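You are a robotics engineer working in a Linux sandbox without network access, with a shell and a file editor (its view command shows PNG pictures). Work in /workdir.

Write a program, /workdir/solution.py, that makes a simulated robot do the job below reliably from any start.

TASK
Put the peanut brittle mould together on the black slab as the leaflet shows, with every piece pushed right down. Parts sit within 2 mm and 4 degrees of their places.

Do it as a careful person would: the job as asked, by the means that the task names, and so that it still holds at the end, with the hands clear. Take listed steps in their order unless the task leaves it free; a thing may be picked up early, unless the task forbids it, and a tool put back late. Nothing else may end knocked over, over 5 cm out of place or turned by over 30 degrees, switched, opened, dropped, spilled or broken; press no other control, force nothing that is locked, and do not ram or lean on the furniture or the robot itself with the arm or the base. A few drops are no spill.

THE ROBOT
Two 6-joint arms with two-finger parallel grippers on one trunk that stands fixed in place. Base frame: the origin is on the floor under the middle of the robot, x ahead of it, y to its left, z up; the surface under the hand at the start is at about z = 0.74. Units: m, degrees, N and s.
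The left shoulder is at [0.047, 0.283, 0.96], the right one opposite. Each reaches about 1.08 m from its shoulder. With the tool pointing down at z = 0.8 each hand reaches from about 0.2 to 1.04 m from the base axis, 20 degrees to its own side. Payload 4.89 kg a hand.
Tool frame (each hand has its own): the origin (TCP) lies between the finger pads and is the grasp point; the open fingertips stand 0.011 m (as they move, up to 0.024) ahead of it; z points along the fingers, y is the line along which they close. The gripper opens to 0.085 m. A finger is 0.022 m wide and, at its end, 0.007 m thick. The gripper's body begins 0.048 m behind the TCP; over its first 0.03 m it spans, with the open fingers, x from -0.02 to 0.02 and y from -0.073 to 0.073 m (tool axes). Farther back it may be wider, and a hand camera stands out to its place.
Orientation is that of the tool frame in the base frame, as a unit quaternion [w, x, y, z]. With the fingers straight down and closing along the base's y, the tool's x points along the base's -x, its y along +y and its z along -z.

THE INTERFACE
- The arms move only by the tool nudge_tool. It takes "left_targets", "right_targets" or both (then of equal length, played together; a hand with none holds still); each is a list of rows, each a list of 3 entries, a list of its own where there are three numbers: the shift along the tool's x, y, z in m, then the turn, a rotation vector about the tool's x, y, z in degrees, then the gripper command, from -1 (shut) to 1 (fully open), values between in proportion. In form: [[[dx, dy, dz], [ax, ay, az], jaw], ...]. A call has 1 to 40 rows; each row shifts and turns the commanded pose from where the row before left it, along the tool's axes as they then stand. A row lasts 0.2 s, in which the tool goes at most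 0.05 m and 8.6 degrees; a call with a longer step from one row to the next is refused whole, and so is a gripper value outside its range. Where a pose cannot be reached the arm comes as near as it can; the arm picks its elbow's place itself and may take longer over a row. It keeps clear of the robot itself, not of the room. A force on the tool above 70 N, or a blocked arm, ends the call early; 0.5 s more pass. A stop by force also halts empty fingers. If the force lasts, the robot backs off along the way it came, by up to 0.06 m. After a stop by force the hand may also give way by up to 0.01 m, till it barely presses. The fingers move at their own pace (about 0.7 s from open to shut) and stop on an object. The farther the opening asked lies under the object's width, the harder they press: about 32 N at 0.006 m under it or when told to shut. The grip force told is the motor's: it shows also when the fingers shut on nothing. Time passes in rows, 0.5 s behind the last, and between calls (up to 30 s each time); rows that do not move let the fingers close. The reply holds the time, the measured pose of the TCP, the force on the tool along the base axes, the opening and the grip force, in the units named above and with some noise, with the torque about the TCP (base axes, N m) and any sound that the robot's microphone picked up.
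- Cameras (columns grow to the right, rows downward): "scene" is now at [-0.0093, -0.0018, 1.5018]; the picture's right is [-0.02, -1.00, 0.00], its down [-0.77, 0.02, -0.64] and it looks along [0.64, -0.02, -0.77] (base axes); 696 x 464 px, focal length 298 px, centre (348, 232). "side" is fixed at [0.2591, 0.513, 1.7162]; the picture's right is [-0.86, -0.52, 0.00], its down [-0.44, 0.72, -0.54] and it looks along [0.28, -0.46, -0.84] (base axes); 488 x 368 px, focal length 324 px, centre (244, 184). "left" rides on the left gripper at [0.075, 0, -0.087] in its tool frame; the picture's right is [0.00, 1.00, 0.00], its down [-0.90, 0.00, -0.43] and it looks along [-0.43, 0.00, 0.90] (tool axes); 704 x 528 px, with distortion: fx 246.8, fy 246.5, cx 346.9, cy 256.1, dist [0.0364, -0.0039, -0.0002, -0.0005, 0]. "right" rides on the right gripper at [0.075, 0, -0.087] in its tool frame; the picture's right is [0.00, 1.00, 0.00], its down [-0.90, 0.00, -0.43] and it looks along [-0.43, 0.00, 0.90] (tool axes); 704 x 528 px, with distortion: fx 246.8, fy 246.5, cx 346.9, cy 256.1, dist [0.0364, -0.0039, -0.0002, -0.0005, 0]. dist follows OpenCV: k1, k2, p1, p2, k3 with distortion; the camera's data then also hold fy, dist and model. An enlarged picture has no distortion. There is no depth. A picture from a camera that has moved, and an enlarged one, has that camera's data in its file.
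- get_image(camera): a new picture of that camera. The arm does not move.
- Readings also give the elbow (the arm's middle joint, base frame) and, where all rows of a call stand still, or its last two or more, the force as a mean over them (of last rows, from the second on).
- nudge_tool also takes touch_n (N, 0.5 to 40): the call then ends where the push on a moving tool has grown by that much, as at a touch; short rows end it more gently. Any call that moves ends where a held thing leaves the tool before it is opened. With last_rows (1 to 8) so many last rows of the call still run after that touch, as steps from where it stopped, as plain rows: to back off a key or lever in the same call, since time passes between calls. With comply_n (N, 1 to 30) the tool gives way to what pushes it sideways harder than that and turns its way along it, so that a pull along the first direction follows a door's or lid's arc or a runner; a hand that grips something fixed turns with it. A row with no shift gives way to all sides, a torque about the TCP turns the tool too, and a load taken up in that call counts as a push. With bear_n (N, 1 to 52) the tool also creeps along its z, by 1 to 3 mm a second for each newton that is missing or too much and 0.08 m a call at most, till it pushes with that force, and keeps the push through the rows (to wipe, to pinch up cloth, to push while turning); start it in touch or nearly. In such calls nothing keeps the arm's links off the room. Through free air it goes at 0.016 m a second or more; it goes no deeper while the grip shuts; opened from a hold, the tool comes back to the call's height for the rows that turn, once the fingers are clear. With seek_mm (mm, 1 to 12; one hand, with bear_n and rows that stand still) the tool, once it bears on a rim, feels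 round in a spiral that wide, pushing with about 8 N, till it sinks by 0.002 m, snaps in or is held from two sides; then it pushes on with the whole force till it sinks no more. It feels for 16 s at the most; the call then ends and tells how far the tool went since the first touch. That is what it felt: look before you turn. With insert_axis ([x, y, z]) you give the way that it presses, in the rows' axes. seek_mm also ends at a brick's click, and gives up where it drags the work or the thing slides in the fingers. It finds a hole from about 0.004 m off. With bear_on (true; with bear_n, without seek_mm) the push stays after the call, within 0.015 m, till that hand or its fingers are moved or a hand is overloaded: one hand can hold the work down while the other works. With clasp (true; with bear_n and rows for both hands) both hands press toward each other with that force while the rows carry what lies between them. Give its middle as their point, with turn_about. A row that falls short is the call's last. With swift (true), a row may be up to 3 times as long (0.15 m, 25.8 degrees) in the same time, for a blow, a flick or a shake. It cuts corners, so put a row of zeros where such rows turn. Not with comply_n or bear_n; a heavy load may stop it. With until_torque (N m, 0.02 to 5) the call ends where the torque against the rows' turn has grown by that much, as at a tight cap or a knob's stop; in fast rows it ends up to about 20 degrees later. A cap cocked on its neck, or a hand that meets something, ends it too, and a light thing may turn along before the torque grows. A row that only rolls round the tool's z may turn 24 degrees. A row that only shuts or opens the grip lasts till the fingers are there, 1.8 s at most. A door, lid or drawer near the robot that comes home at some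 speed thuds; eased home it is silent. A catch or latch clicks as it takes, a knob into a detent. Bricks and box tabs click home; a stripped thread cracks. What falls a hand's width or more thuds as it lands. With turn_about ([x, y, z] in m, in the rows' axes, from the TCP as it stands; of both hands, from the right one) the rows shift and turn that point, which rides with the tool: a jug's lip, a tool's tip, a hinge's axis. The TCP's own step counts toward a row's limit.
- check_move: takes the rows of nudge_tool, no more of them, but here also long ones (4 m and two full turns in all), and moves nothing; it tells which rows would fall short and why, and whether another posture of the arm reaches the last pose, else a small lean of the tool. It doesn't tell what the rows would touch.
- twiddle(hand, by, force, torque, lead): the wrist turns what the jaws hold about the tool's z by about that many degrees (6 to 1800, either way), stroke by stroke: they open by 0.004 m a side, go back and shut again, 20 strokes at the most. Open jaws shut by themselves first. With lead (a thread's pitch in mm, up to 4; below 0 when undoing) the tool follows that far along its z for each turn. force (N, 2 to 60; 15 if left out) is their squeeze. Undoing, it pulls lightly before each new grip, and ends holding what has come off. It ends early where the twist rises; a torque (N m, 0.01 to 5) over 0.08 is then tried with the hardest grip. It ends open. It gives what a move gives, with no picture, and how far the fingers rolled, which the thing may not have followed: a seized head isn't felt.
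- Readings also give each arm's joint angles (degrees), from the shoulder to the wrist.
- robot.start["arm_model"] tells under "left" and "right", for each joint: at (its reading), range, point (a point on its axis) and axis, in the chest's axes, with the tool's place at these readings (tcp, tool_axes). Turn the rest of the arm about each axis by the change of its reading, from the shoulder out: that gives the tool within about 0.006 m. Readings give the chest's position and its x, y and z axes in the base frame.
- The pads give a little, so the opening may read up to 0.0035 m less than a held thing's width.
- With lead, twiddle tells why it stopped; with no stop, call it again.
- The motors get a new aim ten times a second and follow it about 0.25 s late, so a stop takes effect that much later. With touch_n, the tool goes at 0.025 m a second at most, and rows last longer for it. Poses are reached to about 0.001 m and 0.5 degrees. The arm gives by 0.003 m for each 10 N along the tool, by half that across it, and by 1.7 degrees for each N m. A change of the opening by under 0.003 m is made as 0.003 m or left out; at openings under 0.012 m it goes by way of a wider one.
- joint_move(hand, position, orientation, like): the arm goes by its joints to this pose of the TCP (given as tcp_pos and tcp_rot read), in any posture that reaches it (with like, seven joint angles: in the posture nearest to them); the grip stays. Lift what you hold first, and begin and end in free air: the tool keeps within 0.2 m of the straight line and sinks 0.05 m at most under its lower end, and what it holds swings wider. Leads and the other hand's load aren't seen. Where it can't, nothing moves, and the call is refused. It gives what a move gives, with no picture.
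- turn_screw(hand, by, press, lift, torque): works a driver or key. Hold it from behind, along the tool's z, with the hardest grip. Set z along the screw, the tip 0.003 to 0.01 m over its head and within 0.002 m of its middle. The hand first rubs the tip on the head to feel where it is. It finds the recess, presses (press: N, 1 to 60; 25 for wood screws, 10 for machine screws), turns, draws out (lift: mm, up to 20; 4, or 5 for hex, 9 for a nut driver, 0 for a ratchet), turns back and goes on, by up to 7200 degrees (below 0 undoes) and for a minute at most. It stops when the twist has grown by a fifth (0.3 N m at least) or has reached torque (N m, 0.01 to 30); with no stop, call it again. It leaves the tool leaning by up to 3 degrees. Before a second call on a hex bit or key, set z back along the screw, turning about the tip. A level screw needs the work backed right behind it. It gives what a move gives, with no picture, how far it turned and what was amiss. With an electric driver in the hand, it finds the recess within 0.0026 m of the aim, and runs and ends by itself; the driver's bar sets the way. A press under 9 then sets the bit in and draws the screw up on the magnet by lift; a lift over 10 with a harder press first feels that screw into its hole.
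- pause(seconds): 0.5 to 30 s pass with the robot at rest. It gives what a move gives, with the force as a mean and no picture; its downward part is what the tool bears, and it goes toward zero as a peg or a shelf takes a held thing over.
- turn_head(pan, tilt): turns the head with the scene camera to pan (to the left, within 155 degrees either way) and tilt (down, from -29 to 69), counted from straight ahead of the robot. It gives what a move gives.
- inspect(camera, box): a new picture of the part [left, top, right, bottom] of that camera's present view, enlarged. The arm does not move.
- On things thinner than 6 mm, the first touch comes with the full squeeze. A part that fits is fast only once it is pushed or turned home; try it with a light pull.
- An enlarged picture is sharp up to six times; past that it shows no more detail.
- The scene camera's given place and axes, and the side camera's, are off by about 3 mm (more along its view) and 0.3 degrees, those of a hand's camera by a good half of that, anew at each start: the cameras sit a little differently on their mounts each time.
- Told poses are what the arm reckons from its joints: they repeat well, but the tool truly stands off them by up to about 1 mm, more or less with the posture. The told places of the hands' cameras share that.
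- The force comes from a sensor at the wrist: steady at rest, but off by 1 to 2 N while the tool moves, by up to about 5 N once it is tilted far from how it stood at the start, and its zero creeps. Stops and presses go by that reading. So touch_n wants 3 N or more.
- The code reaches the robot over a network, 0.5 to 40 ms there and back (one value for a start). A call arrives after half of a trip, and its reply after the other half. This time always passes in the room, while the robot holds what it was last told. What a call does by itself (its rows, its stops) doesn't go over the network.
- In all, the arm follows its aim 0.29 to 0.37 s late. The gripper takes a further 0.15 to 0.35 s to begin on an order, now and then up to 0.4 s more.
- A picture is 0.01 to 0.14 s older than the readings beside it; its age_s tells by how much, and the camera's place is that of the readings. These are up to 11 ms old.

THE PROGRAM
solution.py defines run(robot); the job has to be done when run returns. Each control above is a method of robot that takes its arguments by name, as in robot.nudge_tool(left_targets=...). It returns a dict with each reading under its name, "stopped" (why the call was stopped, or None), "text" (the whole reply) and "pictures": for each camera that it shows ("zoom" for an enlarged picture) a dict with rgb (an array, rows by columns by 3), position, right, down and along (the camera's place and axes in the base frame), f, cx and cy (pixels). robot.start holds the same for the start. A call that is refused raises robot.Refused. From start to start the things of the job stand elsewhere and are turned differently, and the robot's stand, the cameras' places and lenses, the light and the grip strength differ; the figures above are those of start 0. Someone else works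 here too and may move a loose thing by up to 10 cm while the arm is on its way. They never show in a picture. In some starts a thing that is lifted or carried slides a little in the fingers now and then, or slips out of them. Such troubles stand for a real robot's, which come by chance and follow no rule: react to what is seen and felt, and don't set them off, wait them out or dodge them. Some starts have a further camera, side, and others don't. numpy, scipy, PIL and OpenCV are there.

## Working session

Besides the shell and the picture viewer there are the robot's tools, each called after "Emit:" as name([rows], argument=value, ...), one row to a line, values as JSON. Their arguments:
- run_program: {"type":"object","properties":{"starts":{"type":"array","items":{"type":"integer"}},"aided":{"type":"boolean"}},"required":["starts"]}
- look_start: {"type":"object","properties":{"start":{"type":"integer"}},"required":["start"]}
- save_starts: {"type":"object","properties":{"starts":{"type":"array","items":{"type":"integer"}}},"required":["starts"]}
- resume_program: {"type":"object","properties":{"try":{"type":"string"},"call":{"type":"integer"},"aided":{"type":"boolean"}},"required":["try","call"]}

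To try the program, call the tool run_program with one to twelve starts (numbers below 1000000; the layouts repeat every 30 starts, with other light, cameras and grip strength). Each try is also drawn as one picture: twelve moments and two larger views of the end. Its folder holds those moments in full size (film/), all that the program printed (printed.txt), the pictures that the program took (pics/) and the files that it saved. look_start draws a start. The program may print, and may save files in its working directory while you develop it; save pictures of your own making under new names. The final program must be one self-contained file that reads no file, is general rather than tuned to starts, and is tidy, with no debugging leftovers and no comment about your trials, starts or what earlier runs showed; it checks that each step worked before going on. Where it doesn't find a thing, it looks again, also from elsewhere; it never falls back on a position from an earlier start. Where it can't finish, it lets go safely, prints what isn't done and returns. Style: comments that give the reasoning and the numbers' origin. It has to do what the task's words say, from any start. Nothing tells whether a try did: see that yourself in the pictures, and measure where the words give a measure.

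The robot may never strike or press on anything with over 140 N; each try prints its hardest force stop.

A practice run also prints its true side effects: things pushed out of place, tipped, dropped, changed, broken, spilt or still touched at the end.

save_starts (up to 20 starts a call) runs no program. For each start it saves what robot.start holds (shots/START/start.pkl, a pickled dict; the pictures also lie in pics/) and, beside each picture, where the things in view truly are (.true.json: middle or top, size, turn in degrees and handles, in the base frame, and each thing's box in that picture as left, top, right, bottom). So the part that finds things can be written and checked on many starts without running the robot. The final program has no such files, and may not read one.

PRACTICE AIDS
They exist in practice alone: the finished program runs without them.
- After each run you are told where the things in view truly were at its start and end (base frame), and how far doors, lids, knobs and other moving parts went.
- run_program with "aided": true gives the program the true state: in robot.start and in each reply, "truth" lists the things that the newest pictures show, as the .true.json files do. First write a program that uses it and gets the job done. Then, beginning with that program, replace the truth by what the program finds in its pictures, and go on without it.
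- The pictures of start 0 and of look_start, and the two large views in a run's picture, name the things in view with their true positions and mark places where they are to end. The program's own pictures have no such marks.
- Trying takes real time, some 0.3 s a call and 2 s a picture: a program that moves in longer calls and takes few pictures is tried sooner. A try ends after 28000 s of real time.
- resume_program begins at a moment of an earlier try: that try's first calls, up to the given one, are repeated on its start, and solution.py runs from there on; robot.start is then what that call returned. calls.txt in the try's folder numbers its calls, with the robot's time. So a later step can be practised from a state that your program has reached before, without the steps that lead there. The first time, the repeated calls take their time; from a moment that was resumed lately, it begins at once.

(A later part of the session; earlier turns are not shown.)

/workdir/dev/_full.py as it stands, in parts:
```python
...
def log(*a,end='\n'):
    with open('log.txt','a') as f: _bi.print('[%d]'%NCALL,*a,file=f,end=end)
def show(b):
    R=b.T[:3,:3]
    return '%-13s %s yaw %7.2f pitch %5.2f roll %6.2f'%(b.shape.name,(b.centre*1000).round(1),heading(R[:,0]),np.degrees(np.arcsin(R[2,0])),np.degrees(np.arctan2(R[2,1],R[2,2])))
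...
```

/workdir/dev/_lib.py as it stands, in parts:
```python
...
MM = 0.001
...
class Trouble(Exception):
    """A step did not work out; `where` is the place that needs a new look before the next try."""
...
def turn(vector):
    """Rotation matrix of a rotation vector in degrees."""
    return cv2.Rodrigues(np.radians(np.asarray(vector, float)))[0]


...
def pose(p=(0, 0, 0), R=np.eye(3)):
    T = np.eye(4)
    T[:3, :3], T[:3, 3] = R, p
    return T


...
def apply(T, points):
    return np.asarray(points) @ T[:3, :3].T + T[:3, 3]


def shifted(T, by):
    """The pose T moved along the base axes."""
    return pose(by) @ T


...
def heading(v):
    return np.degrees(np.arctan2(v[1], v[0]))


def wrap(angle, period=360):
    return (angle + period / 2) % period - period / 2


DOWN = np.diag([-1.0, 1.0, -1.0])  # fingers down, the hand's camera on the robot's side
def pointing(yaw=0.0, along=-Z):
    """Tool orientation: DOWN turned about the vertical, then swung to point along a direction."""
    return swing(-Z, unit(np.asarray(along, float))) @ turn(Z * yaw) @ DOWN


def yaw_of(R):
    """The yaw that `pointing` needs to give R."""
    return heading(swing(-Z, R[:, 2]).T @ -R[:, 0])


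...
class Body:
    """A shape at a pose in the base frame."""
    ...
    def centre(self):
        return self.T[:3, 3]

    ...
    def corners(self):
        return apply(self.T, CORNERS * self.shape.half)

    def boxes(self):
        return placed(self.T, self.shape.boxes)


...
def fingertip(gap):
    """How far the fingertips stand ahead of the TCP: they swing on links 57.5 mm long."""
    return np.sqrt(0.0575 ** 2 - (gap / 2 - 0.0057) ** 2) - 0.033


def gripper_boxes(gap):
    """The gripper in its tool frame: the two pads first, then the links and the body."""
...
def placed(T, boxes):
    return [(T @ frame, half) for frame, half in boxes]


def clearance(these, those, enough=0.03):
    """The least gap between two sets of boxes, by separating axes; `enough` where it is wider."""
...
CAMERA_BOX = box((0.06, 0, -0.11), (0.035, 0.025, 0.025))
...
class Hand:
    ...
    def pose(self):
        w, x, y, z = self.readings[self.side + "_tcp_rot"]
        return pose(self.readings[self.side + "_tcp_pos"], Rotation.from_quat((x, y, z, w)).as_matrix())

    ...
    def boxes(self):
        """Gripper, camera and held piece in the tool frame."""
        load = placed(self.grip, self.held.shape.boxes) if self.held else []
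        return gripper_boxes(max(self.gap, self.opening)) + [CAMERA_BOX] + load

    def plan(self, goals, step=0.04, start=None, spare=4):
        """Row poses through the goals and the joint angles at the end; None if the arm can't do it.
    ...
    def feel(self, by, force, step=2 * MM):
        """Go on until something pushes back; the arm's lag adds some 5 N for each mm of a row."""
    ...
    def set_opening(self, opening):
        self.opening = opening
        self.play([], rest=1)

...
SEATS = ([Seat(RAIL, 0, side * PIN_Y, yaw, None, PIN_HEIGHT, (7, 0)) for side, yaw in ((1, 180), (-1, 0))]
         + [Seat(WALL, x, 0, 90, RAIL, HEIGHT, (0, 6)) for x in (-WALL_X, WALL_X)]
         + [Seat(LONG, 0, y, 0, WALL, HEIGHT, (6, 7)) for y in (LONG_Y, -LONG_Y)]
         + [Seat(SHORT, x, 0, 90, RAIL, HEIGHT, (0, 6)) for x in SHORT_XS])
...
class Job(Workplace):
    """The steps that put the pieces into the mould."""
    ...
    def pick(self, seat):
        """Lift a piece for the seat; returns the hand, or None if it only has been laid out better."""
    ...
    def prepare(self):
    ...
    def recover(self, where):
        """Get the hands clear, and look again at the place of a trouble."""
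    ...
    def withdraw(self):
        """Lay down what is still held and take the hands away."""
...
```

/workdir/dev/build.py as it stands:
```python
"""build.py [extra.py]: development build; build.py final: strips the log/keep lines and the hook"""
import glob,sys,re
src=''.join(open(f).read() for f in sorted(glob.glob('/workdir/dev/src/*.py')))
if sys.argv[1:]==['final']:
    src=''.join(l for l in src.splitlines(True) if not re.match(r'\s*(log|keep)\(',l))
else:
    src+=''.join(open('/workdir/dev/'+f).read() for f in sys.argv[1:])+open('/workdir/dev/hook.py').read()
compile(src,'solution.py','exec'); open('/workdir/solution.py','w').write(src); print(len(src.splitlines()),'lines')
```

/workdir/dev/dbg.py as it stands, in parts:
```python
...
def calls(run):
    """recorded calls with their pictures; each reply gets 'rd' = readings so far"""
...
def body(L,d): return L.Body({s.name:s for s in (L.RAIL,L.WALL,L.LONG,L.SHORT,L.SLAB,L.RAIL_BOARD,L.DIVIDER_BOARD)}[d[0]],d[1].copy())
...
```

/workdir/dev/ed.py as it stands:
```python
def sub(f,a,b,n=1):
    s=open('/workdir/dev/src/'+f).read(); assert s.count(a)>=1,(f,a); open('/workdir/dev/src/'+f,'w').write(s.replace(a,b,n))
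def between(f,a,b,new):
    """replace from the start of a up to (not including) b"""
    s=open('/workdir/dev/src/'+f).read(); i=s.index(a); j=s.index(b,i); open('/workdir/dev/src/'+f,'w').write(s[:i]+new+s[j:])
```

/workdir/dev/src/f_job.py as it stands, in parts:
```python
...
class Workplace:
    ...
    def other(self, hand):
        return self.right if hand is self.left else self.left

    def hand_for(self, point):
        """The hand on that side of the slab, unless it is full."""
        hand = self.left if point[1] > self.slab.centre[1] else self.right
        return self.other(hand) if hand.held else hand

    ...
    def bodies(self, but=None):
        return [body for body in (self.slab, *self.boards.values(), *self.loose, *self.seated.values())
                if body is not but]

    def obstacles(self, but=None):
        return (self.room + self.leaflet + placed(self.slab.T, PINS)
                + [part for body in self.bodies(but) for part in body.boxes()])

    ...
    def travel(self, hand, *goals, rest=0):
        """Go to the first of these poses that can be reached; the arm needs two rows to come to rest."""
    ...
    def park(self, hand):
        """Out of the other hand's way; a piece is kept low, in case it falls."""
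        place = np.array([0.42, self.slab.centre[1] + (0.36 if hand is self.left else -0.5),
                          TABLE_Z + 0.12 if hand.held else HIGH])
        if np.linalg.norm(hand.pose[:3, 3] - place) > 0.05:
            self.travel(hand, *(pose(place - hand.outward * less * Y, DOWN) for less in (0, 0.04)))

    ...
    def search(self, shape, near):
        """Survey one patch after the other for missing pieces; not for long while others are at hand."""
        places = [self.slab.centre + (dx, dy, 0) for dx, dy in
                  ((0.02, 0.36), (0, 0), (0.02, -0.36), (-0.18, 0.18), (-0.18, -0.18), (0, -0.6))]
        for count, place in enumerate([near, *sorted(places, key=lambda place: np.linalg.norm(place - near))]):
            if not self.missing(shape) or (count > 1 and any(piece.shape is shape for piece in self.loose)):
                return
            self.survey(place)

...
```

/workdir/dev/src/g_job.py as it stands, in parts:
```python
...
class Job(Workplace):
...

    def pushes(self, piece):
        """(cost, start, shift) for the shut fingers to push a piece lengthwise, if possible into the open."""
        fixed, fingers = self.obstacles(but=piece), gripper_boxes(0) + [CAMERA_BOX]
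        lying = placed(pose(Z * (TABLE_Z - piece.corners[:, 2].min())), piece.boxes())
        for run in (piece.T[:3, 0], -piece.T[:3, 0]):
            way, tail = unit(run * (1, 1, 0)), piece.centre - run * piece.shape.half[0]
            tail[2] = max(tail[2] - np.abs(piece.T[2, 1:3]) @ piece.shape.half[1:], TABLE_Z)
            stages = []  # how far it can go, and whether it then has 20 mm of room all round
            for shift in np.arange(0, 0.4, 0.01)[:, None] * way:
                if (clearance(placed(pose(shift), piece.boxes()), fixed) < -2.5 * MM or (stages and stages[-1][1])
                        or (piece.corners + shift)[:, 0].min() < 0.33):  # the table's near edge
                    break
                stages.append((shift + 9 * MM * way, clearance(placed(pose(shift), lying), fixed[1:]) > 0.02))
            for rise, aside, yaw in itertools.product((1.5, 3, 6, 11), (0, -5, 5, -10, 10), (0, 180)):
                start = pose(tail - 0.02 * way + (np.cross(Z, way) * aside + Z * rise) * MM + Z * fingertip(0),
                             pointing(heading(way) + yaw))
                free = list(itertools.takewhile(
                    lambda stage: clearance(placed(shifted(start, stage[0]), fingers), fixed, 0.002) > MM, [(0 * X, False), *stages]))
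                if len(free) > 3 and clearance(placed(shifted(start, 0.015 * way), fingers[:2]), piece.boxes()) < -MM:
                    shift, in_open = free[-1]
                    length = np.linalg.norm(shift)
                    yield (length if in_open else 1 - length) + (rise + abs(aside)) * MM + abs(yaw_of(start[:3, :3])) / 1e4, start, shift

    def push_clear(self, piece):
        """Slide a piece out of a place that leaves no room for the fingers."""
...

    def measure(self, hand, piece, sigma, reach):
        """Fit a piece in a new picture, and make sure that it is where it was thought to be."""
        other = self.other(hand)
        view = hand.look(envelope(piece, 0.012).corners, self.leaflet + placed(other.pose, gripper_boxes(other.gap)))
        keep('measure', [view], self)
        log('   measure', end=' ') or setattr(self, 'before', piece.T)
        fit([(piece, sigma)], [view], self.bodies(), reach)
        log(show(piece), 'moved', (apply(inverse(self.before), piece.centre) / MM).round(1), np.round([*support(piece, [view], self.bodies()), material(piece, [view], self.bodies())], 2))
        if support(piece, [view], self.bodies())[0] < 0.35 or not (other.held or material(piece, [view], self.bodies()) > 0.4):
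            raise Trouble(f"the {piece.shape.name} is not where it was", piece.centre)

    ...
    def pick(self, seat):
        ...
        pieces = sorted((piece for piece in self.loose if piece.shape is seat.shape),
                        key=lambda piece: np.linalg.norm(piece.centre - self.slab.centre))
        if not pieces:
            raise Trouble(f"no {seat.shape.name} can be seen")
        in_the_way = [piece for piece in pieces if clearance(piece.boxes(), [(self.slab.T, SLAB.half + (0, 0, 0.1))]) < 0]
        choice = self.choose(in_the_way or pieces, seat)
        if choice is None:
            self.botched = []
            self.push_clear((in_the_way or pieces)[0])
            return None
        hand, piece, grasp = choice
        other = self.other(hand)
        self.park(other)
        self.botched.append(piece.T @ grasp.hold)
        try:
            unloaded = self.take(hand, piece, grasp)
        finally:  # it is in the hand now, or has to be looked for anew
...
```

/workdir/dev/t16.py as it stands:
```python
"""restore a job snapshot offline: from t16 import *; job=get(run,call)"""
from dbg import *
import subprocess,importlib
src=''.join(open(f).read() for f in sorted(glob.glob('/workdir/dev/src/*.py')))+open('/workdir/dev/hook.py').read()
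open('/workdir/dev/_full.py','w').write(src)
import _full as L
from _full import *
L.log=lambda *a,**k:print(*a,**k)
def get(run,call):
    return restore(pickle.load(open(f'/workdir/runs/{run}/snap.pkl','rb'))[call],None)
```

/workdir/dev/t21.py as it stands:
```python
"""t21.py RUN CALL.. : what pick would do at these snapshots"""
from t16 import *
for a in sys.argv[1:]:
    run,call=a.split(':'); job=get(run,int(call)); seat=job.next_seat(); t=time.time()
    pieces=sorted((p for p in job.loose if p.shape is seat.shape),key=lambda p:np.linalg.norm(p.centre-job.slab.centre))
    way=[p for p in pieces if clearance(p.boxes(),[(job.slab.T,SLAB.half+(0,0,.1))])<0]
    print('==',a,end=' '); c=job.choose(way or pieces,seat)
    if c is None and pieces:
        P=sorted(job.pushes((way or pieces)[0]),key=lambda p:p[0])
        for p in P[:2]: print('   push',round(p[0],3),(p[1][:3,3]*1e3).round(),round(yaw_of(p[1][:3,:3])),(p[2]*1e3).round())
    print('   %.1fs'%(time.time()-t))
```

```bash
cd /workdir; for s in 34 40; do grep -m 16 -E "found" runs/053_start$s/log.txt | cut -c1-120; echo; done; cd dev; python3 t25.py 053_start34 400 455 s -p;  python3 t25.py 053_start40 400 460 s; python3 t25.py 053_start44 325 420 s
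```

```text
[16]    found end wall      [ 550.8 -550.7  754.7] yaw  -32.12 pitch -0.29 roll  -0.40 10.2
[16]    found end wall      [ 496.1 -424.7  764.5] yaw    3.93 pitch  0.27 roll   0.26 7.8
[16]    found short divider [ 575.5 -381.5  764.2] yaw    0.52 pitch -0.20 roll   0.02 7.1
[16]    found short divider [ 575.5 -303.3  763.3] yaw    0.50 pitch -0.01 roll   0.93 6.6
[16]    found short divider [ 575.5 -341.8  763.3] yaw    0.50 pitch -0.08 roll   2.27 6.1
[16]    found short divider [ 575.6 -264.3  763.4] yaw    0.62 pitch -0.14 roll   1.17 5.8
[23]    found rail          [629.1 438.  749.8] yaw   13.18 pitch -0.11 roll  90.47 15.3
[23]    found long divider  [597.4 257.4 763.5] yaw    1.13 pitch  0.18 roll  -0.80 11.1
[23]    found rail          [596.4 306.1 763.2] yaw    1.04 pitch -0.08 roll   2.53 10.7
[23]    found long divider  [598.5 213.4 763.6] yaw    1.03 pitch -0.14 roll  -0.34 9.4
[105]    found end wall      [ 497.5 -397.2  759.4] yaw   -3.33 pitch  9.48 roll -74.80 6.0
[105]    found short divider [ 575.5 -225.5  763.1] yaw    0.43 pitch -0.06 roll   1.03 5.1
[472]    found short divider [ 576.  -380.1  764.9] yaw    0.27 pitch  0.20 roll  -2.43 8.0
[484]    found short divider [ 593.2 -194.3  753.5] yaw  179.59 pitch  0.03 roll  25.19 4.0
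[540]    found short divider [ 592.9 -194.8  751.1] yaw  179.29 pitch -0.44 roll  49.10 4.6
[570]    found short divider [ 592.7 -193.9  750.9] yaw  178.90 pitch -0.14 roll  49.75 4.8

[16]    found end wall      [ 629.8 -446.5  753.2] yaw  -21.45 pitch -0.34 roll  -0.52 8.4
[16]    found short divider [ 572.6 -262.7  763.5] yaw   -0.06 pitch -0.54 roll  -0.11 4.7
[16]    found short divider [ 572.7 -184.2  763.1] yaw    0.02 pitch  0.01 roll   1.46 4.6
[16]    found short divider [ 572.5 -223.4  763.1] yaw   -0.01 pitch -0.07 roll   1.05 4.1
[16]    found end wall      [ 572.7 -345.7  763.5] yaw    0.06 pitch  0.11 roll  -0.85 3.6
[23]    found rail          [660.4 511.  760.4] yaw  -14.60 pitch  3.03 roll 174.41 10.2
[23]    found rail          [597.2 404.2 762.9] yaw    6.45 pitch  0.16 roll  -0.72 9.3
[23]    found long divider  [607.9 312.9 763.4] yaw    6.45 pitch  0.09 roll  -0.58 8.6
[23]    found long divider  [602.8 356.4 762.8] yaw    6.36 pitch -0.20 roll  -0.66 6.2
[95]    found end wall      [ 572.9 -328.5  763.3] yaw   -0.13 pitch -0.64 roll  -0.94 4.9
[95]    found short divider [ 573.3 -145.7  764.1] yaw -179.99 pitch -0.11 roll  -1.21 4.5
[95]    found short divider [ 573.3 -106.6  763.2] yaw  179.72 pitch -0.58 roll  -1.22 4.0
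[476]    found short divider [ 575.3 -239.6  756.7] yaw    0.07 pitch  0.24 roll -64.24 5.0
[548]    found short divider [585.7 -69.5 748. ] yaw -178.04 pitch -0.46 roll  59.79 4.0
[699]    found short divider [585.8 -69.4 748.4] yaw -178.03 pitch  0.07 roll  60.87 3.8
[804]    found short divider [585.6 -69.3 748.2] yaw -177.90 pitch -0.03 roll  61.49 3.6

403 [True, True, True] true merit 2.3 (raw 3.1) pts 256 [0.61 0.19] mat 0.97 lines [3, 4, 5, 6] 107 []
409 [True, True, True] true merit 1.9 (raw 3.7) pts 318 [0.68 0.34] mat 0.79 lines [5, 6, 7, 10] 160 []
415 [True, True, True] true merit 1.6 (raw 4.2) pts 243 [0.57 0.29] mat 0.94 lines [6, 8, 82] 118 []
447 [True, True, True] true merit 2.5 (raw 5.1) pts 323 [0.6  0.32] mat 0.96 lines [12, 19, 28, 41] 142 []
453 [True, True, True] true merit 1.9 (raw 4.2) pts 263 [0.52 0.3 ] mat 0.97 lines [2, 4, 8] 130 []
403 [True, True, True] true merit 3.4 (raw 5.4) pts 347 [0.76 0.37] mat 0.98 lines [1, 2, 13] 73 []
409 [True, True, True] true merit 2.8 (raw 4.3) pts 356 [0.63 0.35] mat 0.98 lines [2, 3] 104 []
415 [True, True, True] true merit 2.8 (raw 4.5) pts 368 [0.62 0.34] mat 0.98 lines [2, 3, 27, 52] 86 []
451 [True, True, True] true merit 0.0 (raw 0.0) pts 271 [0.62 0.11] mat 0.97 lines [] 126 []
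457 [True, True, True] true merit 4.0 (raw 5.5) pts 380 [0.77 0.37] mat 0.98 lines [2, 4, 12, 13] 116 []
331 [True, True, True] true merit 3.0 (raw 4.1) pts 356 [0.5  0.41] mat 0.96 lines [11, 14, 15, 22] 117 []
337 [True, True, True] true merit 3.4 (raw 5.1) pts 408 [0.5  0.44] mat 0.95 lines [8, 30] 116 []
343 [True, True, True] true merit 2.5 (raw 4.0) pts 402 [0.42 0.37] mat 0.96 lines [31, 34, 75] 191 []
376 [True, True, True] true merit 3.5 (raw 5.2) pts 432 [0.47 0.47] mat 0.95 lines [8, 17, 18, 28] 142 []
382 [True, True, True] true merit 3.0 (raw 4.4) pts 404 [0.46 0.42] mat 0.96 lines [16, 18, 42, 48] 106 []
415 [True, True, True] true merit 3.5 (raw 4.6) pts 404 [0.49 0.47] mat 0.96 lines [32, 40, 48, 52] 158 []
```

View /workdir/pics/m0.png

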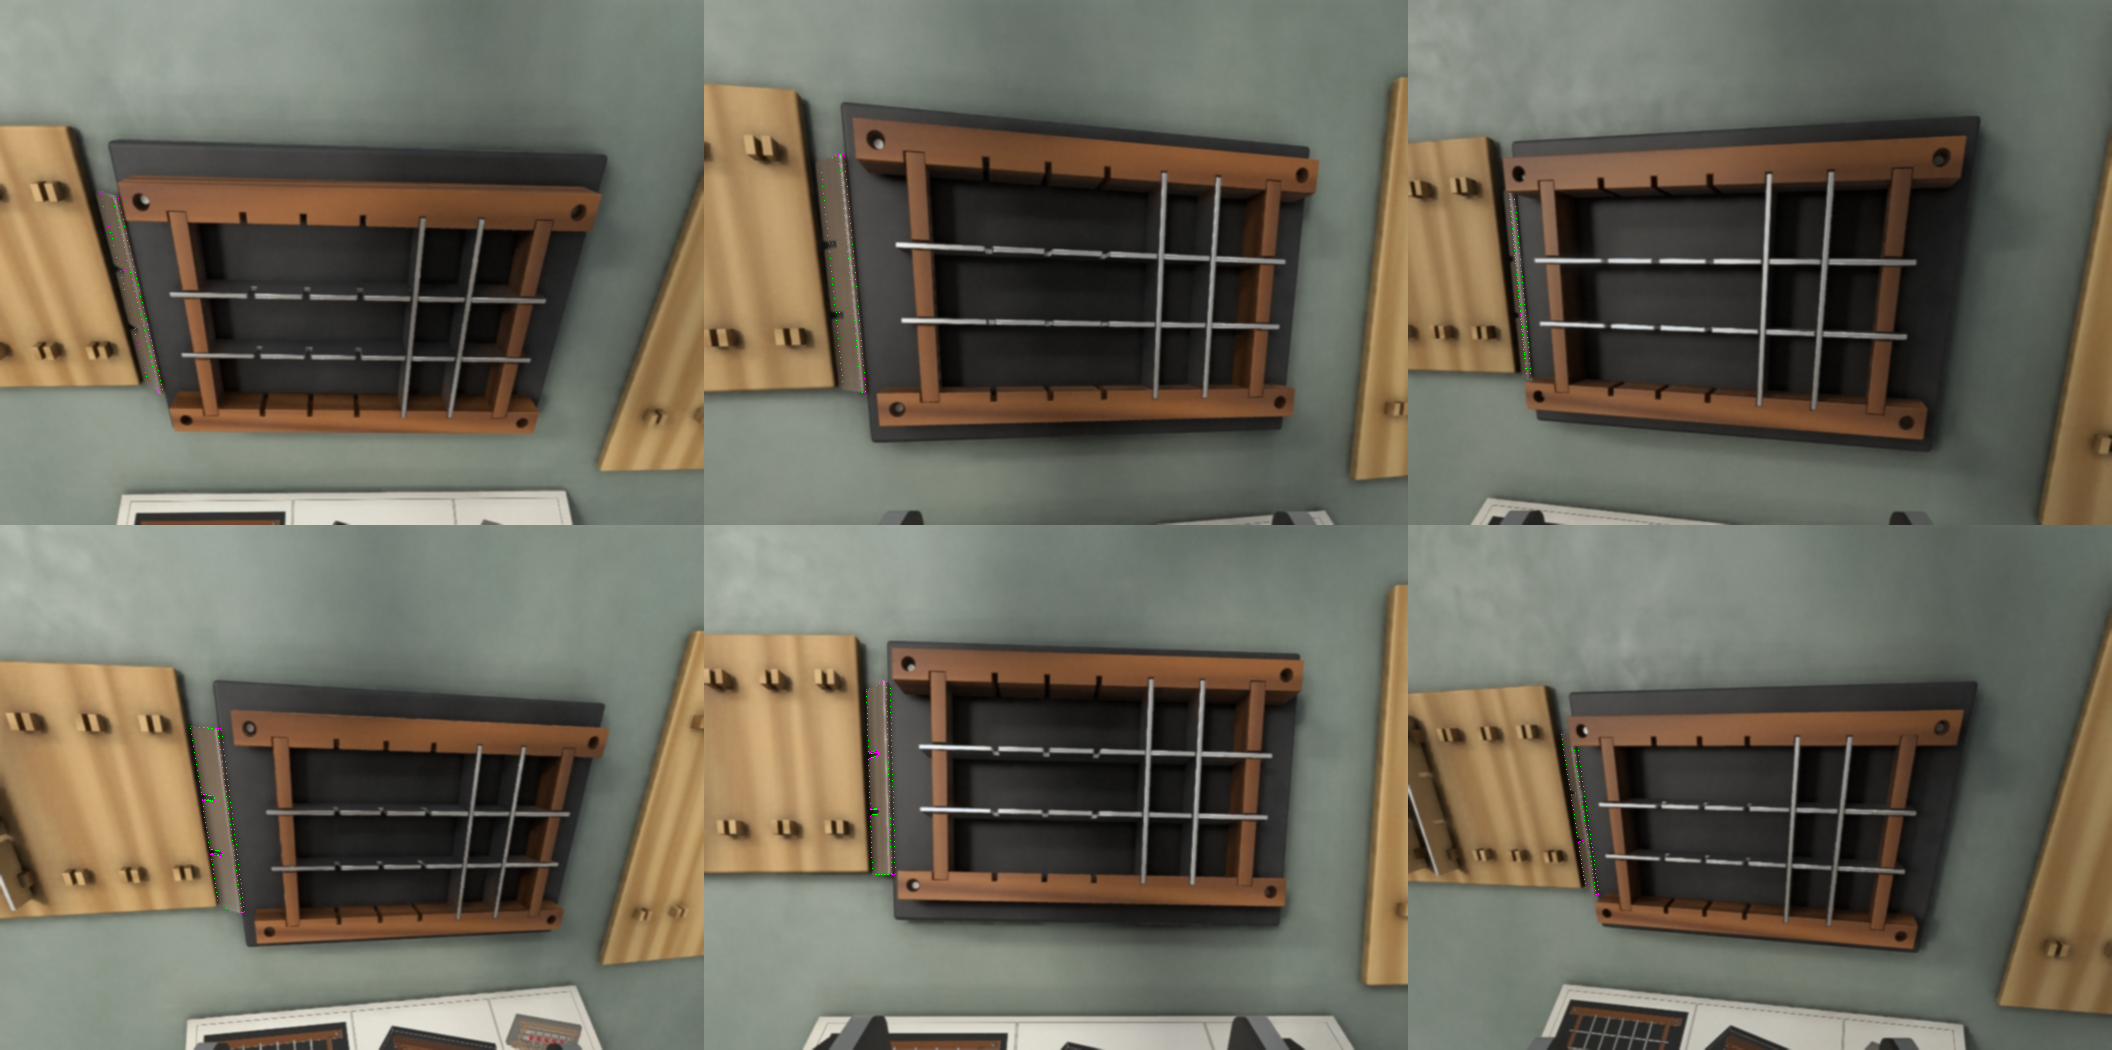

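```bash
cd /workdir/dev; python3 - <<'E'
from ed import *
sub('f_job.py','''        places = [self.slab.centre + (dx, dy, 0) for dx, dy in
                  ((0.02, 0.36), (0, 0), (0.02, -0.36), (-0.18, 0.18), (-0.18, -0.18), (0, -0.6))]
''','''        # The boards, the slab, the gaps between them and the table round about.
        places = [self.slab.centre + (dx, dy, 0) for dx, dy in
                  ((0.02, 0.36), (0.02, -0.36), (0, 0), (0, 0.18), (0, -0.18), (-0.18, 0.18), (-0.18, -0.18), (0, -0.6))]
''')
between('g_job.py','    def pushes(self, piece):','    def measure(self, hand, piece, sigma, reach):','''    def drags(self, piece):
        """(start, shift) for the shut fingertips to drag a piece to where it has room, the best first."""
        fixed, fingers, half = self.obstacles(but=piece), gripper_boxes(0) + [CAMERA_BOX], piece.shape.half
        level = pose((*piece.centre[:2], piece.corners[:, 2].min() + 0.023), turn(Z * heading(piece.T[:3, 0])))
        core = shifted(piece.T, 2 * MM * Z), half * (1, 0.5, 0.5)  # what it merely grazes guides it
        neighbours, goals = [body.boxes() for body in self.bodies(but=piece)] + [self.leaflet, self.room], []
        for angle, sign in itertools.product((0, 3, -3, 6, -6, 45, -45, 90), (1, -1)):
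            way = np.outer(np.arange(0, 0.3, 0.01), sign * turn(Z * angle) @ level[:3, 0])
            for count, shift in enumerate(way):
                # The table's near edge is some 0.3 m from the slab's middle.
                if clearance(placed(pose(shift), [core]), fixed) < 0 or (piece.centre + shift)[0] < self.slab.centre[0] - 0.24:
                    break
                room = [(shifted(level, shift), np.array([0.035, 0.05, 0.02]))]  # for the open fingers
                cramped = -sum(clearance(room, boxes, 0) for boxes in neighbours if boxes)
                if count > 1:
                    goals.append((cramped + 0.0005 * count + 0.0001 * abs(angle), way[:count + 1]))
                    if not cramped:
                        break
        top = half * np.round(2.5 * piece.T[2, :3]).clip(-1, 1) * (0, 1, 1)  # the face or edge that is uppermost
        for (_, way), along, aside in itertools.product(sorted(goals, key=lambda goal: goal[0]), (0, 0.8, -0.8), (0, 4, -4)):
            tip = apply(piece.T, top + along * half * X) + aside * MM * level[:3, 1]
            # The fingers are narrowest, 22 mm right up, across the way that they close.
            starts = [pose(tip + fingertip(0) * Z, pointing(heading(level[:3, 1]) + more)) for more in (0, 180)]
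            if all(clearance(placed(shifted(starts[0], shift), fingers[:-1]), fixed, 0.002) > MM for shift in way[::-1]):
                yield from ((start, way[-1]) for start in sorted(starts, key=lambda start: abs(yaw_of(start[:3, :3]))))

    def drag_clear(self, piece):
        """Drag a piece out of a place that leaves no room to grip it: the pads hold it better than the table."""
        self.loose.remove(piece)
        near = self.hand_for(piece.centre)
        for (start, shift), hand in itertools.product(itertools.islice(self.drags(piece), 12), (near, self.other(near))):
            if hand.plan([shifted(start, 0.04 * Z), start, shifted(start, shift)], 0.08):
                break
        else:
            raise Trouble(f"no {piece.shape.name} can be got hold of", piece.centre)
        log('drag', hand.side, show(piece), (start[:3, 3] / MM).round(), (shift / MM).round())
        self.park(self.other(hand))
        hand.opening = 0
        self.travel(hand, shifted(start, 0.04 * Z), rest=3)
        if not hand.feel(-0.05 * Z, 4) or hand.pose[2, 3] > start[2, 3] + 5 * MM:
            raise Trouble(f"the fingertips do not find the {piece.shape.name}", piece.centre)
        log('   touched', round((hand.pose[2, 3] - start[2, 3]) / MM, 1))
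        hand.shift(-2 * MM * Z, rest=2)  # some 10 N
        log('   bears', hand.readings[hand.side + '_mean force'])
        hand.feel(shift, 14, 5 * MM)
        self.last_seen[piece.shape] = piece.centre + hand.pose[:3, 3] - start[:3, 3]
        log('   dragged by', ((hand.pose[:3, 3] - start[:3, 3]) / MM).round(), hand.readings[hand.side + '_wrist_force'])
        hand.shift(0.06 * Z)

''')
sub('g_job.py','self.push_clear(','self.drag_clear(')
s=open('t21.py').read()
s=s[:s.index("        P=sorted")]+"""        for p in itertools.islice(job.drags(job.loose.pop(job.loose.index((way or pieces)[0]))),0,6,2): print('   drag',(p[0][:3,3]*1e3).round(),round(yaw_of(p[0][:3,:3])),(p[1]*1e3).round())
    print('   %.1fs'%(time.time()-t))
"""
open('t21.py','w').write(s)
E
python3 t21.py 053_start31:510 053_start33:293 053_start33:304 053_start40:548 053_start42:80 043_start36:764 043_start44:912
```

```text
== 053_start31:510 choose nothing []
   0.0s
== 053_start33:293 choose nothing []
   0.0s
== 053_start33:304 choose nothing []
   0.0s
== 053_start40:548 choose nothing []
   0.0s
== 053_start42:80 choose nothing ['rail          [679.3 408.9 763.1] yaw  175.67 pitch -0.15 roll -179.85']
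   drag [679. 409. 801.] 86 [-33.  38.   0.]
   drag [679. 405. 801.] 86 [-33.  38.   0.]
   drag [680. 413. 801.] 86 [-33.  38.   0.]
   3.2s
== 043_start36:764 choose nothing ['short divider [575.5 -97.9 746.6] yaw   -0.04 pitch  0.08 roll -119.31']
   drag [ 575. -109.  779.] 90 [-130.    0.    0.]
   drag [ 576. -105.  779.] 90 [-130.    0.    0.]
   drag [ 630. -109.  779.] 90 [-130.    0.    0.]
   1.1s
== 043_start44:912 choose nothing ['short divider [669.5 -85.2 750.3] yaw   -5.56 pitch  0.40 roll -50.45']
   drag [670. -75. 785.] 84 [129. -13.   0.]
   drag [670. -79. 785.] 84 [129. -13.   0.]
   drag [616. -70. 784.] 84 [129. -13.   0.]
   1.4s
```

```bash
cd /workdir/dev; python3 t21.py 053_start31:511 053_start33:294 053_start33:305 053_start40:549; cat > x_chan.py <<'E'

# ---- test only: drop a divider into the gaps beside the slab and fetch it back
_ch=Job.choose
def _choose(s,pieces,seat): return _ch(s,[p for p in pieces if not any(p.shape is q.shape and np.linalg.norm(p.centre-q.centre)<.015 for q in getattr(s,'spare',[]))],seat)
Job.choose=_choose
def fetch(s,seat,trouble=None):
    for k in range(8):
        try:
            if trouble: s.recover(getattr(trouble,'where',None))
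            trouble=None
            hand=next((h for h in s.hands if h.held),None) or s.pick(seat)
            if hand: return hand
        except (Trouble,s.robot.Refused) as c:
            log('TROUBLE',c); trouble=c
            if getattr(c,'where',None) is not None: s.last_seen[seat.shape]=c.where
def run(robot):
    s=Job(robot); s.prepare(); rng=np.random.default_rng(int(s.slab.centre[0]*1e4)+globals().get('SEED',0))
    seat=SEATS[4] if rng.random()<.35 else SEATS[6]
    hand=fetch(s,seat); s.spare=[Body(p.shape,p.T) for p in s.loose]
    for k in range(3):
        side=1 if (seat is SEATS[4])!=(k==1) else -1
        piece=hand.held; yaw=wrap(heading(s.slab.T[:3,1]),180)
        place=apply(s.slab.T,(-side*(0.165+rng.uniform(-.006,.006)),rng.uniform(-.04,.04),0))
        place[2]=hand.pose[2,3]; s.park(s.other(hand))
        s.travel(hand,*[pose(place-turn(Z*(yaw+m))@DOWN@hand.grip[:3,3]*(1,1,0),pointing(yaw+m)) for m in (0,180)],rest=2)
        hand.held=None; hand.set_opening(hand.gap+.01)
        T=s.robot.calls[-1][2].get('truth',[]); t0=s.robot.t
        s.last_seen[seat.shape]=place
        hand=fetch(s,seat,Trouble('dropped',place))
        log('RESULT',k,seat.shape.name,'ok' if hand else 'FAILED',round(s.robot.t-t0))
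        if not hand: return
    s.withdraw()
E
python3 build.py x_chan.py
```

```text
== 053_start31:511 choose nothing []
   0.0s
== 053_start33:294 choose nothing []
   0.0s
== 053_start33:305 choose nothing []
   0.0s
== 053_start40:549 choose nothing []
   0.0s
2064 lines
```

Emit:
run_program(starts=[30,31,33,34,36,40,42,44], aided=true)

```text
start 30: the program ran to its end; ended at 384 s after 162 calls; force stops 0; side effects: none; picture: runs/054_start30/film.png
truly, at the start (base frame, m): stone slab middle [0.603, 0.045, 0.759], turned -88.0 degrees; grooved rail middle [0.663, 0.458, 0.76], turned -18.0 degrees; grooved rail middle [0.651, 0.349, 0.764], turned 179.0 degrees; long divider middle [0.649, 0.301, 0.764], turned -1.0 degrees; long divider middle [0.648, 0.257, 0.764], turned -1.0 degrees; end wall middle [0.637, -0.372, 0.764], turned -8.0 degrees; end wall middle [0.588, -0.479, 0.759], turned 44.0 degrees; short divider middle [0.664, -0.177, 0.764], turned -8.0 degrees; short divider middle [0.659, -0.216, 0.764], turned -8.0 degrees; short divider middle [0.653, -0.255, 0.764], turned -8.0 degrees; short divider middle [0.648, -0.293, 0.764], turned -8.0 degrees; short divider middle [0.642, -0.332, 0.764], turned -8.0 degrees; rail board middle [0.65, 0.331, 0.75], turned -91.0 degrees; divider board middle [0.647, -0.296, 0.75], turned -98.0 degrees; leaflet middle [0.918, 0.047, 0.873], turned -89.0 degrees; napkin middle [0.406, -0.679, 0.755], its own corners [[0.432, -0.654, 0.74], [0.476, -0.714, 0.759], [0.418, -0.81, 0.741], [0.295, -0.589, 0.741]], 38% lying open
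truly, at the end (base frame, m): stone slab middle [0.603, 0.045, 0.759], turned -88.0 degrees; grooved rail middle [0.663, 0.458, 0.76], turned -18.0 degrees; grooved rail middle [0.651, 0.349, 0.764], turned 179.0 degrees; long divider middle [0.649, 0.301, 0.764], turned -1.0 degrees; long divider middle [0.648, 0.257, 0.764], turned -1.0 degrees; end wall middle [0.633, -0.372, 0.764], turned -6.0 degrees; end wall middle [0.587, -0.479, 0.759], turned 45.0 degrees; short divider middle [0.46, -0.204, 0.741], turned 1.0 degrees; short divider middle [0.651, -0.214, 0.764], turned -6.0 degrees; short divider middle [0.647, -0.253, 0.764], turned -6.0 degrees; short divider middle [0.642, -0.292, 0.764], turned -6.0 degrees; short divider middle [0.638, -0.331, 0.764], turned -6.0 degrees; napkin middle [0.406, -0.679, 0.755], its own corners [[0.432, -0.654, 0.74], [0.476, -0.714, 0.759], [0.418, -0.81, 0.741], [0.295, -0.589, 0.741]], 38% lying open; rail board middle [0.65, 0.331, 0.75], turned -91.0 degrees; divider board middle [0.642, -0.295, 0.75], turned -96.0 degrees

start 31: the program ran to its end; ended at 443 s after 188 calls; force stops 0; side effects: none; picture: runs/054_start31/film.png
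truly, at the start (base frame, m): stone slab middle [0.562, 0.095, 0.759], turned -94.0 degrees; grooved rail middle [0.607, 0.446, 0.764], turned -1.0 degrees; grooved rail middle [0.606, 0.394, 0.764], turned 179.0 degrees; long divider middle [0.605, 0.346, 0.764], turned -1.0 degrees; long divider middle [0.604, 0.302, 0.764], turned -1.0 degrees; end wall middle [0.572, -0.429, 0.745], turned -134.0 degrees; end wall middle [0.64, -0.393, 0.762], turned 84.0 degrees; short divider middle [0.597, -0.108, 0.764], turned -5.0 degrees; short divider middle [0.594, -0.147, 0.764], turned -5.0 degrees; short divider middle [0.591, -0.186, 0.764], turned -5.0 degrees; short divider middle [0.587, -0.225, 0.764], turned -5.0 degrees; short divider middle [0.584, -0.264, 0.764], turned -5.0 degrees; rail board middle [0.605, 0.376, 0.75], turned -91.0 degrees; leaflet middle [0.87, 0.08, 0.873], turned -90.0 degrees; divider board middle [0.587, -0.228, 0.75], turned -95.0 degrees
truly, at the end (base frame, m): stone slab middle [0.562, 0.095, 0.759], turned -94.0 degrees; grooved rail middle [0.607, 0.447, 0.764], turned -1.0 degrees; grooved rail middle [0.606, 0.395, 0.764], turned 179.0 degrees; long divider middle [0.605, 0.347, 0.764], turned -1.0 degrees; long divider middle [0.604, 0.303, 0.764], turned -1.0 degrees; end wall middle [0.572, -0.429, 0.745], turned -134.0 degrees; end wall middle [0.64, -0.393, 0.762], turned 84.0 degrees; short divider middle [0.419, -0.158, 0.741], turned -4.0 degrees; short divider middle [0.594, -0.147, 0.764], turned -5.0 degrees; short divider middle [0.59, -0.186, 0.764], turned -5.0 degrees; short divider middle [0.587, -0.225, 0.764], turned -5.0 degrees; short divider middle [0.584, -0.264, 0.764], turned -5.0 degrees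; rail board middle [0.605, 0.377, 0.75], turned -91.0 degrees; napkin middle [0.356, -0.629, 0.755], its own corners [[0.382, -0.604, 0.74], [0.426, -0.664, 0.759], [0.368, -0.76, 0.741], [0.245, -0.539, 0.741]], 38% lying open; divider board middle [0.587, -0.228, 0.75], turned -95.0 degrees

start 33: the program crashed; ended at 151 s after 63 calls; force stops 0; side effects: mould cross a is still touched; picture: runs/054_start33/film.png
truly, at the start (base frame, m): stone slab middle [0.744, 0.13, 0.759], turned -85.0 degrees; grooved rail middle [0.665, 0.538, 0.761], turned -25.0 degrees; grooved rail middle [0.744, 0.432, 0.764], turned -178.0 degrees; long divider middle [0.746, 0.384, 0.764], turned 2.0 degrees; long divider middle [0.747, 0.34, 0.764], turned 2.0 degrees; end wall middle [0.749, -0.354, 0.762], turned -100.0 degrees; end wall middle [0.665, -0.387, 0.754], turned 135.0 degrees; short divider middle [0.725, -0.075, 0.764], turned 0.0 degrees; short divider middle [0.725, -0.114, 0.764], turned 0.0 degrees; short divider middle [0.725, -0.153, 0.764], turned 0.0 degrees; short divider middle [0.725, -0.192, 0.764], turned 0.0 degrees; short divider middle [0.725, -0.231, 0.764], turned 0.0 degrees; divider board middle [0.725, -0.195, 0.75], turned -90.0 degrees; rail board middle [0.745, 0.414, 0.75], turned -88.0 degrees
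truly, at the end (base frame, m): stone slab middle [0.744, 0.13, 0.759], turned -85.0 degrees; grooved rail middle [0.665, 0.538, 0.761], turned -25.0 degrees; grooved rail middle [0.744, 0.432, 0.764], turned -178.0 degrees; long divider middle [0.746, 0.384, 0.764], turned 2.0 degrees; long divider middle [0.747, 0.34, 0.764], turned 2.0 degrees; end wall middle [0.75, -0.355, 0.762], turned -101.0 degrees; end wall middle [0.665, -0.387, 0.754], turned 135.0 degrees; short divider middle [0.648, -0.044, 0.806], turned 2.0 degrees; short divider middle [0.724, -0.116, 0.764], turned 1.0 degrees; short divider middle [0.724, -0.155, 0.764], turned 1.0 degrees; short divider middle [0.724, -0.194, 0.764], turned 1.0 degrees; short divider middle [0.725, -0.233, 0.764], turned 1.0 degrees; divider board middle [0.724, -0.197, 0.75], turned -89.0 degrees; leaflet middle [1.016, 0.127, 0.873], turned -88.0 degrees
Traceback (most recent call last):
  File "solution.py", line 2009, in run
    try: _run(rec)
         ~~~~^^^^^
  File "solution.py", line 1966, in run
    s.travel(hand,*[pose(place-turn(Z*(yaw+m))@DOWN@hand.grip[:3,3]*(1,1,0),pointing(yaw+m)) for m in (0,180)],rest=2)
    ~~~~~~~~^^^^^^^^^^^^^^^^^^^^^^^^^^^^^^^^^^^^^^^^^^^^^^^^^^^^^^^^^^^^^^^^^^^^^^^^^^^^^^^^^^^^^^^^^^^^^^^^^^^^^^^^^^
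  File "solution.py", line 1175, in travel
    raise Trouble(f"no way for the {hand.side} arm to {goals[0][:3, 3].round(2)}")
<run_path>.Trouble: no way for the right arm to [0.66 0.29 0.83]

start 34: the program ran to its end; ended at 357 s after 144 calls; force stops 0; side effects: none; picture: runs/054_start34/film.png
truly, at the start (base frame, m): stone slab middle [0.596, -0.035, 0.759], turned -91.0 degrees; grooved rail middle [0.629, 0.438, 0.751], turned 13.0 degrees; grooved rail middle [0.597, 0.306, 0.764], turned -179.0 degrees; long divider middle [0.598, 0.258, 0.764], turned 1.0 degrees; long divider middle [0.598, 0.214, 0.764], turned 1.0 degrees; end wall middle [0.496, -0.425, 0.764], turned 4.0 degrees; end wall middle [0.551, -0.551, 0.754], turned -32.0 degrees; short divider middle [0.575, -0.226, 0.764], turned 1.0 degrees; short divider middle [0.575, -0.264, 0.764], turned 1.0 degrees; short divider middle [0.575, -0.303, 0.764], turned 1.0 degrees; short divider middle [0.575, -0.342, 0.764], turned 1.0 degrees; short divider middle [0.575, -0.381, 0.764], turned 1.0 degrees; leaflet middle [0.871, -0.042, 0.873], turned -90.0 degrees; rail board middle [0.597, 0.288, 0.75], turned -89.0 degrees; divider board middle [0.575, -0.345, 0.75], turned -89.0 degrees
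truly, at the end (base frame, m):

start 36: the program ran to its end; ended at 440 s after 170 calls; force stops 0; side effects: none; picture: runs/054_start36/film.png
truly, at the start (base frame, m): stone slab middle [0.603, 0.078, 0.759], turned -86.0 degrees; grooved rail middle [0.566, 0.527, 0.754], turned -180.0 degrees; grooved rail middle [0.586, 0.403, 0.764], turned -176.0 degrees; long divider middle [0.59, 0.355, 0.764], turned 4.0 degrees; long divider middle [0.593, 0.312, 0.764], turned 4.0 degrees; end wall middle [0.573, -0.444, 0.754], turned 43.0 degrees; end wall middle [0.49, -0.346, 0.764], turned -168.0 degrees; short divider middle [0.573, -0.125, 0.764], turned 0.0 degrees; short divider middle [0.573, -0.164, 0.764], turned 0.0 degrees; short divider middle [0.574, -0.203, 0.764], turned 0.0 degrees; short divider middle [0.574, -0.242, 0.764], turned 0.0 degrees; short divider middle [0.574, -0.281, 0.764], turned 0.0 degrees; leaflet middle [0.86, 0.097, 0.873], turned -91.0 degrees; rail board middle [0.588, 0.385, 0.75], turned -86.0 degrees; divider board middle [0.574, -0.245, 0.75], turned -90.0 degrees
truly, at the end (base frame, m): stone slab middle [0.603, 0.078, 0.759], turned -86.0 degrees; grooved rail middle [0.566, 0.527, 0.754], turned -180.0 degrees; grooved rail middle [0.586, 0.403, 0.764], turned -176.0 degrees; long divider middle [0.59, 0.355, 0.764], turned 4.0 degrees; long divider middle [0.593, 0.312, 0.764], turned 4.0 degrees; end wall middle [0.573, -0.444, 0.754], turned 43.0 degrees; end wall middle [0.49, -0.348, 0.764], turned -168.0 degrees; short divider middle [0.42, -0.073, 0.741], turned 1.0 degrees; short divider middle [0.572, -0.166, 0.764], turned 0.0 degrees; short divider middle [0.572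, -0.205, 0.764], turned 0.0 degrees; short divider middle [0.573, -0.244, 0.764], turned 0.0 degrees; short divider middle [0.573, -0.283, 0.764], turned 0.0 degrees; rail board middle [0.588, 0.385, 0.75], turned -86.0 degrees; napkin middle [0.356, -0.629, 0.755], its own corners [[0.382, -0.604, 0.74], [0.426, -0.664, 0.759], [0.368, -0.76, 0.741], [0.245, -0.539, 0.741]], 38% lying open; divider board middle [0.573, -0.247, 0.75], turned -90.0 degrees

start 40: the program ran to its end; ended at 332 s after 145 calls; force stops 0; side effects: none; picture: runs/054_start40/film.png
truly, at the start (base frame, m): stone slab middle [0.597, 0.093, 0.759], turned -87.0 degrees; grooved rail middle [0.659, 0.51, 0.762], turned -15.0 degrees; grooved rail middle [0.596, 0.404, 0.764], turned -174.0 degrees; long divider middle [0.602, 0.357, 0.764], turned 6.0 degrees; long divider middle [0.607, 0.313, 0.764], turned 6.0 degrees; end wall middle [0.63, -0.447, 0.754], turned 159.0 degrees; end wall middle [0.573, -0.346, 0.764], turned 0.0 degrees; short divider middle [0.573, -0.107, 0.764], turned 0.0 degrees; short divider middle [0.573, -0.146, 0.764], turned 0.0 degrees; short divider middle [0.573, -0.185, 0.764], turned 0.0 degrees; short divider middle [0.573, -0.224, 0.764], turned 0.0 degrees; short divider middle [0.573, -0.263, 0.764], turned 0.0 degrees; divider board middle [0.573, -0.227, 0.75], turned -90.0 degrees; rail board middle [0.598, 0.386, 0.75], turned -84.0 degrees; leaflet middle [0.87, 0.08, 0.873], turned -90.0 degrees
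truly, at the end (base frame, m): stone slab middle [0.597, 0.093, 0.759], turned -88.0 degrees; grooved rail middle [0.659, 0.51, 0.762], turned -15.0 degrees; grooved rail middle [0.596, 0.404, 0.764], turned -174.0 degrees; long divider middle [0.602, 0.357, 0.764], turned 6.0 degrees; long divider middle [0.607, 0.313, 0.764], turned 6.0 degrees; end wall middle [0.63, -0.447, 0.754], turned 159.0 degrees; end wall middle [0.574, -0.348, 0.764], turned 0.0 degrees; short divider middle [0.409, -0.002, 0.741], turned -87.0 degrees; short divider middle [0.572, -0.148, 0.764], turned 0.0 degrees; short divider middle [0.573, -0.187, 0.764], turned 0.0 degrees; short divider middle [0.573, -0.226, 0.764], turned 0.0 degrees; short divider middle [0.573, -0.265, 0.764], turned 0.0 degrees; rail board middle [0.598, 0.386, 0.75], turned -84.0 degrees; napkin middle [0.356, -0.629, 0.755], its own corners [[0.382, -0.604, 0.74], [0.426, -0.664, 0.759], [0.368, -0.76, 0.741], [0.245, -0.539, 0.741]], 38% lying open; divider board middle [0.573, -0.229, 0.75], turned -90.0 degrees

start 42: the program ran to its end; ended at 347 s after 143 calls; force stops 0; side effects: none; picture: runs/054_start42/film.png
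truly, at the start (base frame, m): stone slab middle [0.639, 0.132, 0.759], turned -85.0 degrees; grooved rail middle [0.651, 0.584, 0.76], turned 45.0 degrees; grooved rail middle [0.649, 0.438, 0.764], turned 175.0 degrees; long divider middle [0.645, 0.39, 0.764], turned -5.0 degrees; long divider middle [0.642, 0.346, 0.764], turned -5.0 degrees; end wall middle [0.529, -0.266, 0.754], turned 90.0 degrees; end wall middle [0.62, -0.382, 0.76], turned -77.0 degrees; short divider middle [0.625, -0.075, 0.764], turned 0.0 degrees; short divider middle [0.625, -0.114, 0.764], turned 0.0 degrees; short divider middle [0.625, -0.153, 0.764], turned 0.0 degrees; short divider middle [0.625, -0.192, 0.764], turned 0.0 degrees; short divider middle [0.625, -0.231, 0.764], turned 0.0 degrees; divider board middle [0.625, -0.195, 0.75], turned -90.0 degrees; rail board middle [0.648, 0.42, 0.75], turned -95.0 degrees; leaflet middle [0.92, 0.13, 0.873], turned -90.0 degrees; napkin middle [0.407, -0.579, 0.755], its own corners [[0.432, -0.554, 0.74], [0.476, -0.614, 0.759], [0.419, -0.71, 0.741], [0.295, -0.489, 0.741]], 38% lying open
truly, at the end (base frame, m): stone slab middle [0.639, 0.132, 0.759], turned -85.0 degrees; grooved rail middle [0.651, 0.584, 0.76], turned 45.0 degrees; grooved rail middle [0.649, 0.439, 0.764], turned 175.0 degrees; long divider middle [0.645, 0.391, 0.764], turned -5.0 degrees; long divider middle [0.457, 0.092, 0.741], turned -85.0 degrees; end wall middle [0.529, -0.266, 0.754], turned 90.0 degrees; end wall middle [0.62, -0.382, 0.76], turned -77.0 degrees; short divider middle [0.625, -0.075, 0.764], turned 0.0 degrees; short divider middle [0.625, -0.114, 0.764], turned 0.0 degrees; short divider middle [0.625, -0.153, 0.764],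 turned 0.0 degrees; short divider middle [0.625, -0.192, 0.764], turned 0.0 degrees; short divider middle [0.625, -0.231, 0.764], turned 0.0 degrees; napkin middle [0.407, -0.579, 0.755], its own corners [[0.432, -0.554, 0.74], [0.476, -0.614, 0.759], [0.419, -0.71, 0.741], [0.295, -0.489, 0.741]], 38% lying open; rail board middle [0.648, 0.421, 0.75], turned -95.0 degrees; divider board middle [0.625, -0.195, 0.75], turned -90.0 degrees

start 44: the program ran to its end; ended at 273 s after 122 calls; force stops 0; side effects: none; picture: runs/054_start44/film.png
truly, at the start (base frame, m): stone slab middle [0.645, 0.081, 0.759], turned -98.0 degrees; grooved rail middle [0.712, 0.518, 0.751], turned -179.0 degrees; grooved rail middle [0.69, 0.404, 0.764], turned -173.0 degrees; long divider middle [0.696, 0.357, 0.764], turned 7.0 degrees; long divider middle [0.701, 0.313, 0.764], turned 7.0 degrees; end wall middle [0.777, -0.331, 0.754], turned -83.0 degrees; end wall middle [0.633, -0.42, 0.745], turned 17.0 degrees; short divider middle [0.675, -0.125, 0.764], turned 0.0 degrees; short divider middle [0.675, -0.164, 0.764], turned 0.0 degrees; short divider middle [0.675, -0.203, 0.764], turned 0.0 degrees; short divider middle [0.675, -0.242, 0.764], turned 0.0 degrees; short divider middle [0.675, -0.281, 0.764], turned 0.0 degrees; rail board middle [0.692, 0.387, 0.75], turned -83.0 degrees; divider board middle [0.675, -0.245, 0.75], turned -90.0 degrees; leaflet middle [0.97, 0.08, 0.873], turned -90.0 degrees
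truly, at the end (base frame, m): stone slab middle [0.645, 0.081, 0.759], turned -98.0 degrees; grooved rail middle [0.712, 0.518, 0.751], turned -179.0 degrees; grooved rail middle [0.69, 0.404, 0.764], turned -173.0 degrees; long divider middle [0.696, 0.357, 0.764], turned 7.0 degrees; long divider middle [0.701, 0.313, 0.764], turned 7.0 degrees; end wall middle [0.777, -0.331, 0.754], turned -83.0 degrees; end wall middle [0.633, -0.42, 0.745], turned 17.0 degrees; short divider middle [0.484, -0.063, 0.741], turned -8.0 degrees; short divider middle [0.675, -0.164, 0.764], turned 0.0 degrees; short divider middle [0.675, -0.203, 0.764], turned 0.0 degrees; short divider middle [0.675, -0.242, 0.764], turned 0.0 degrees; short divider middle [0.675, -0.281, 0.764], turned 0.0 degrees; divider board middle [0.675, -0.245, 0.75], turned -90.0 degrees; rail board middle [0.692, 0.387, 0.75], turned -83.0 degrees
```

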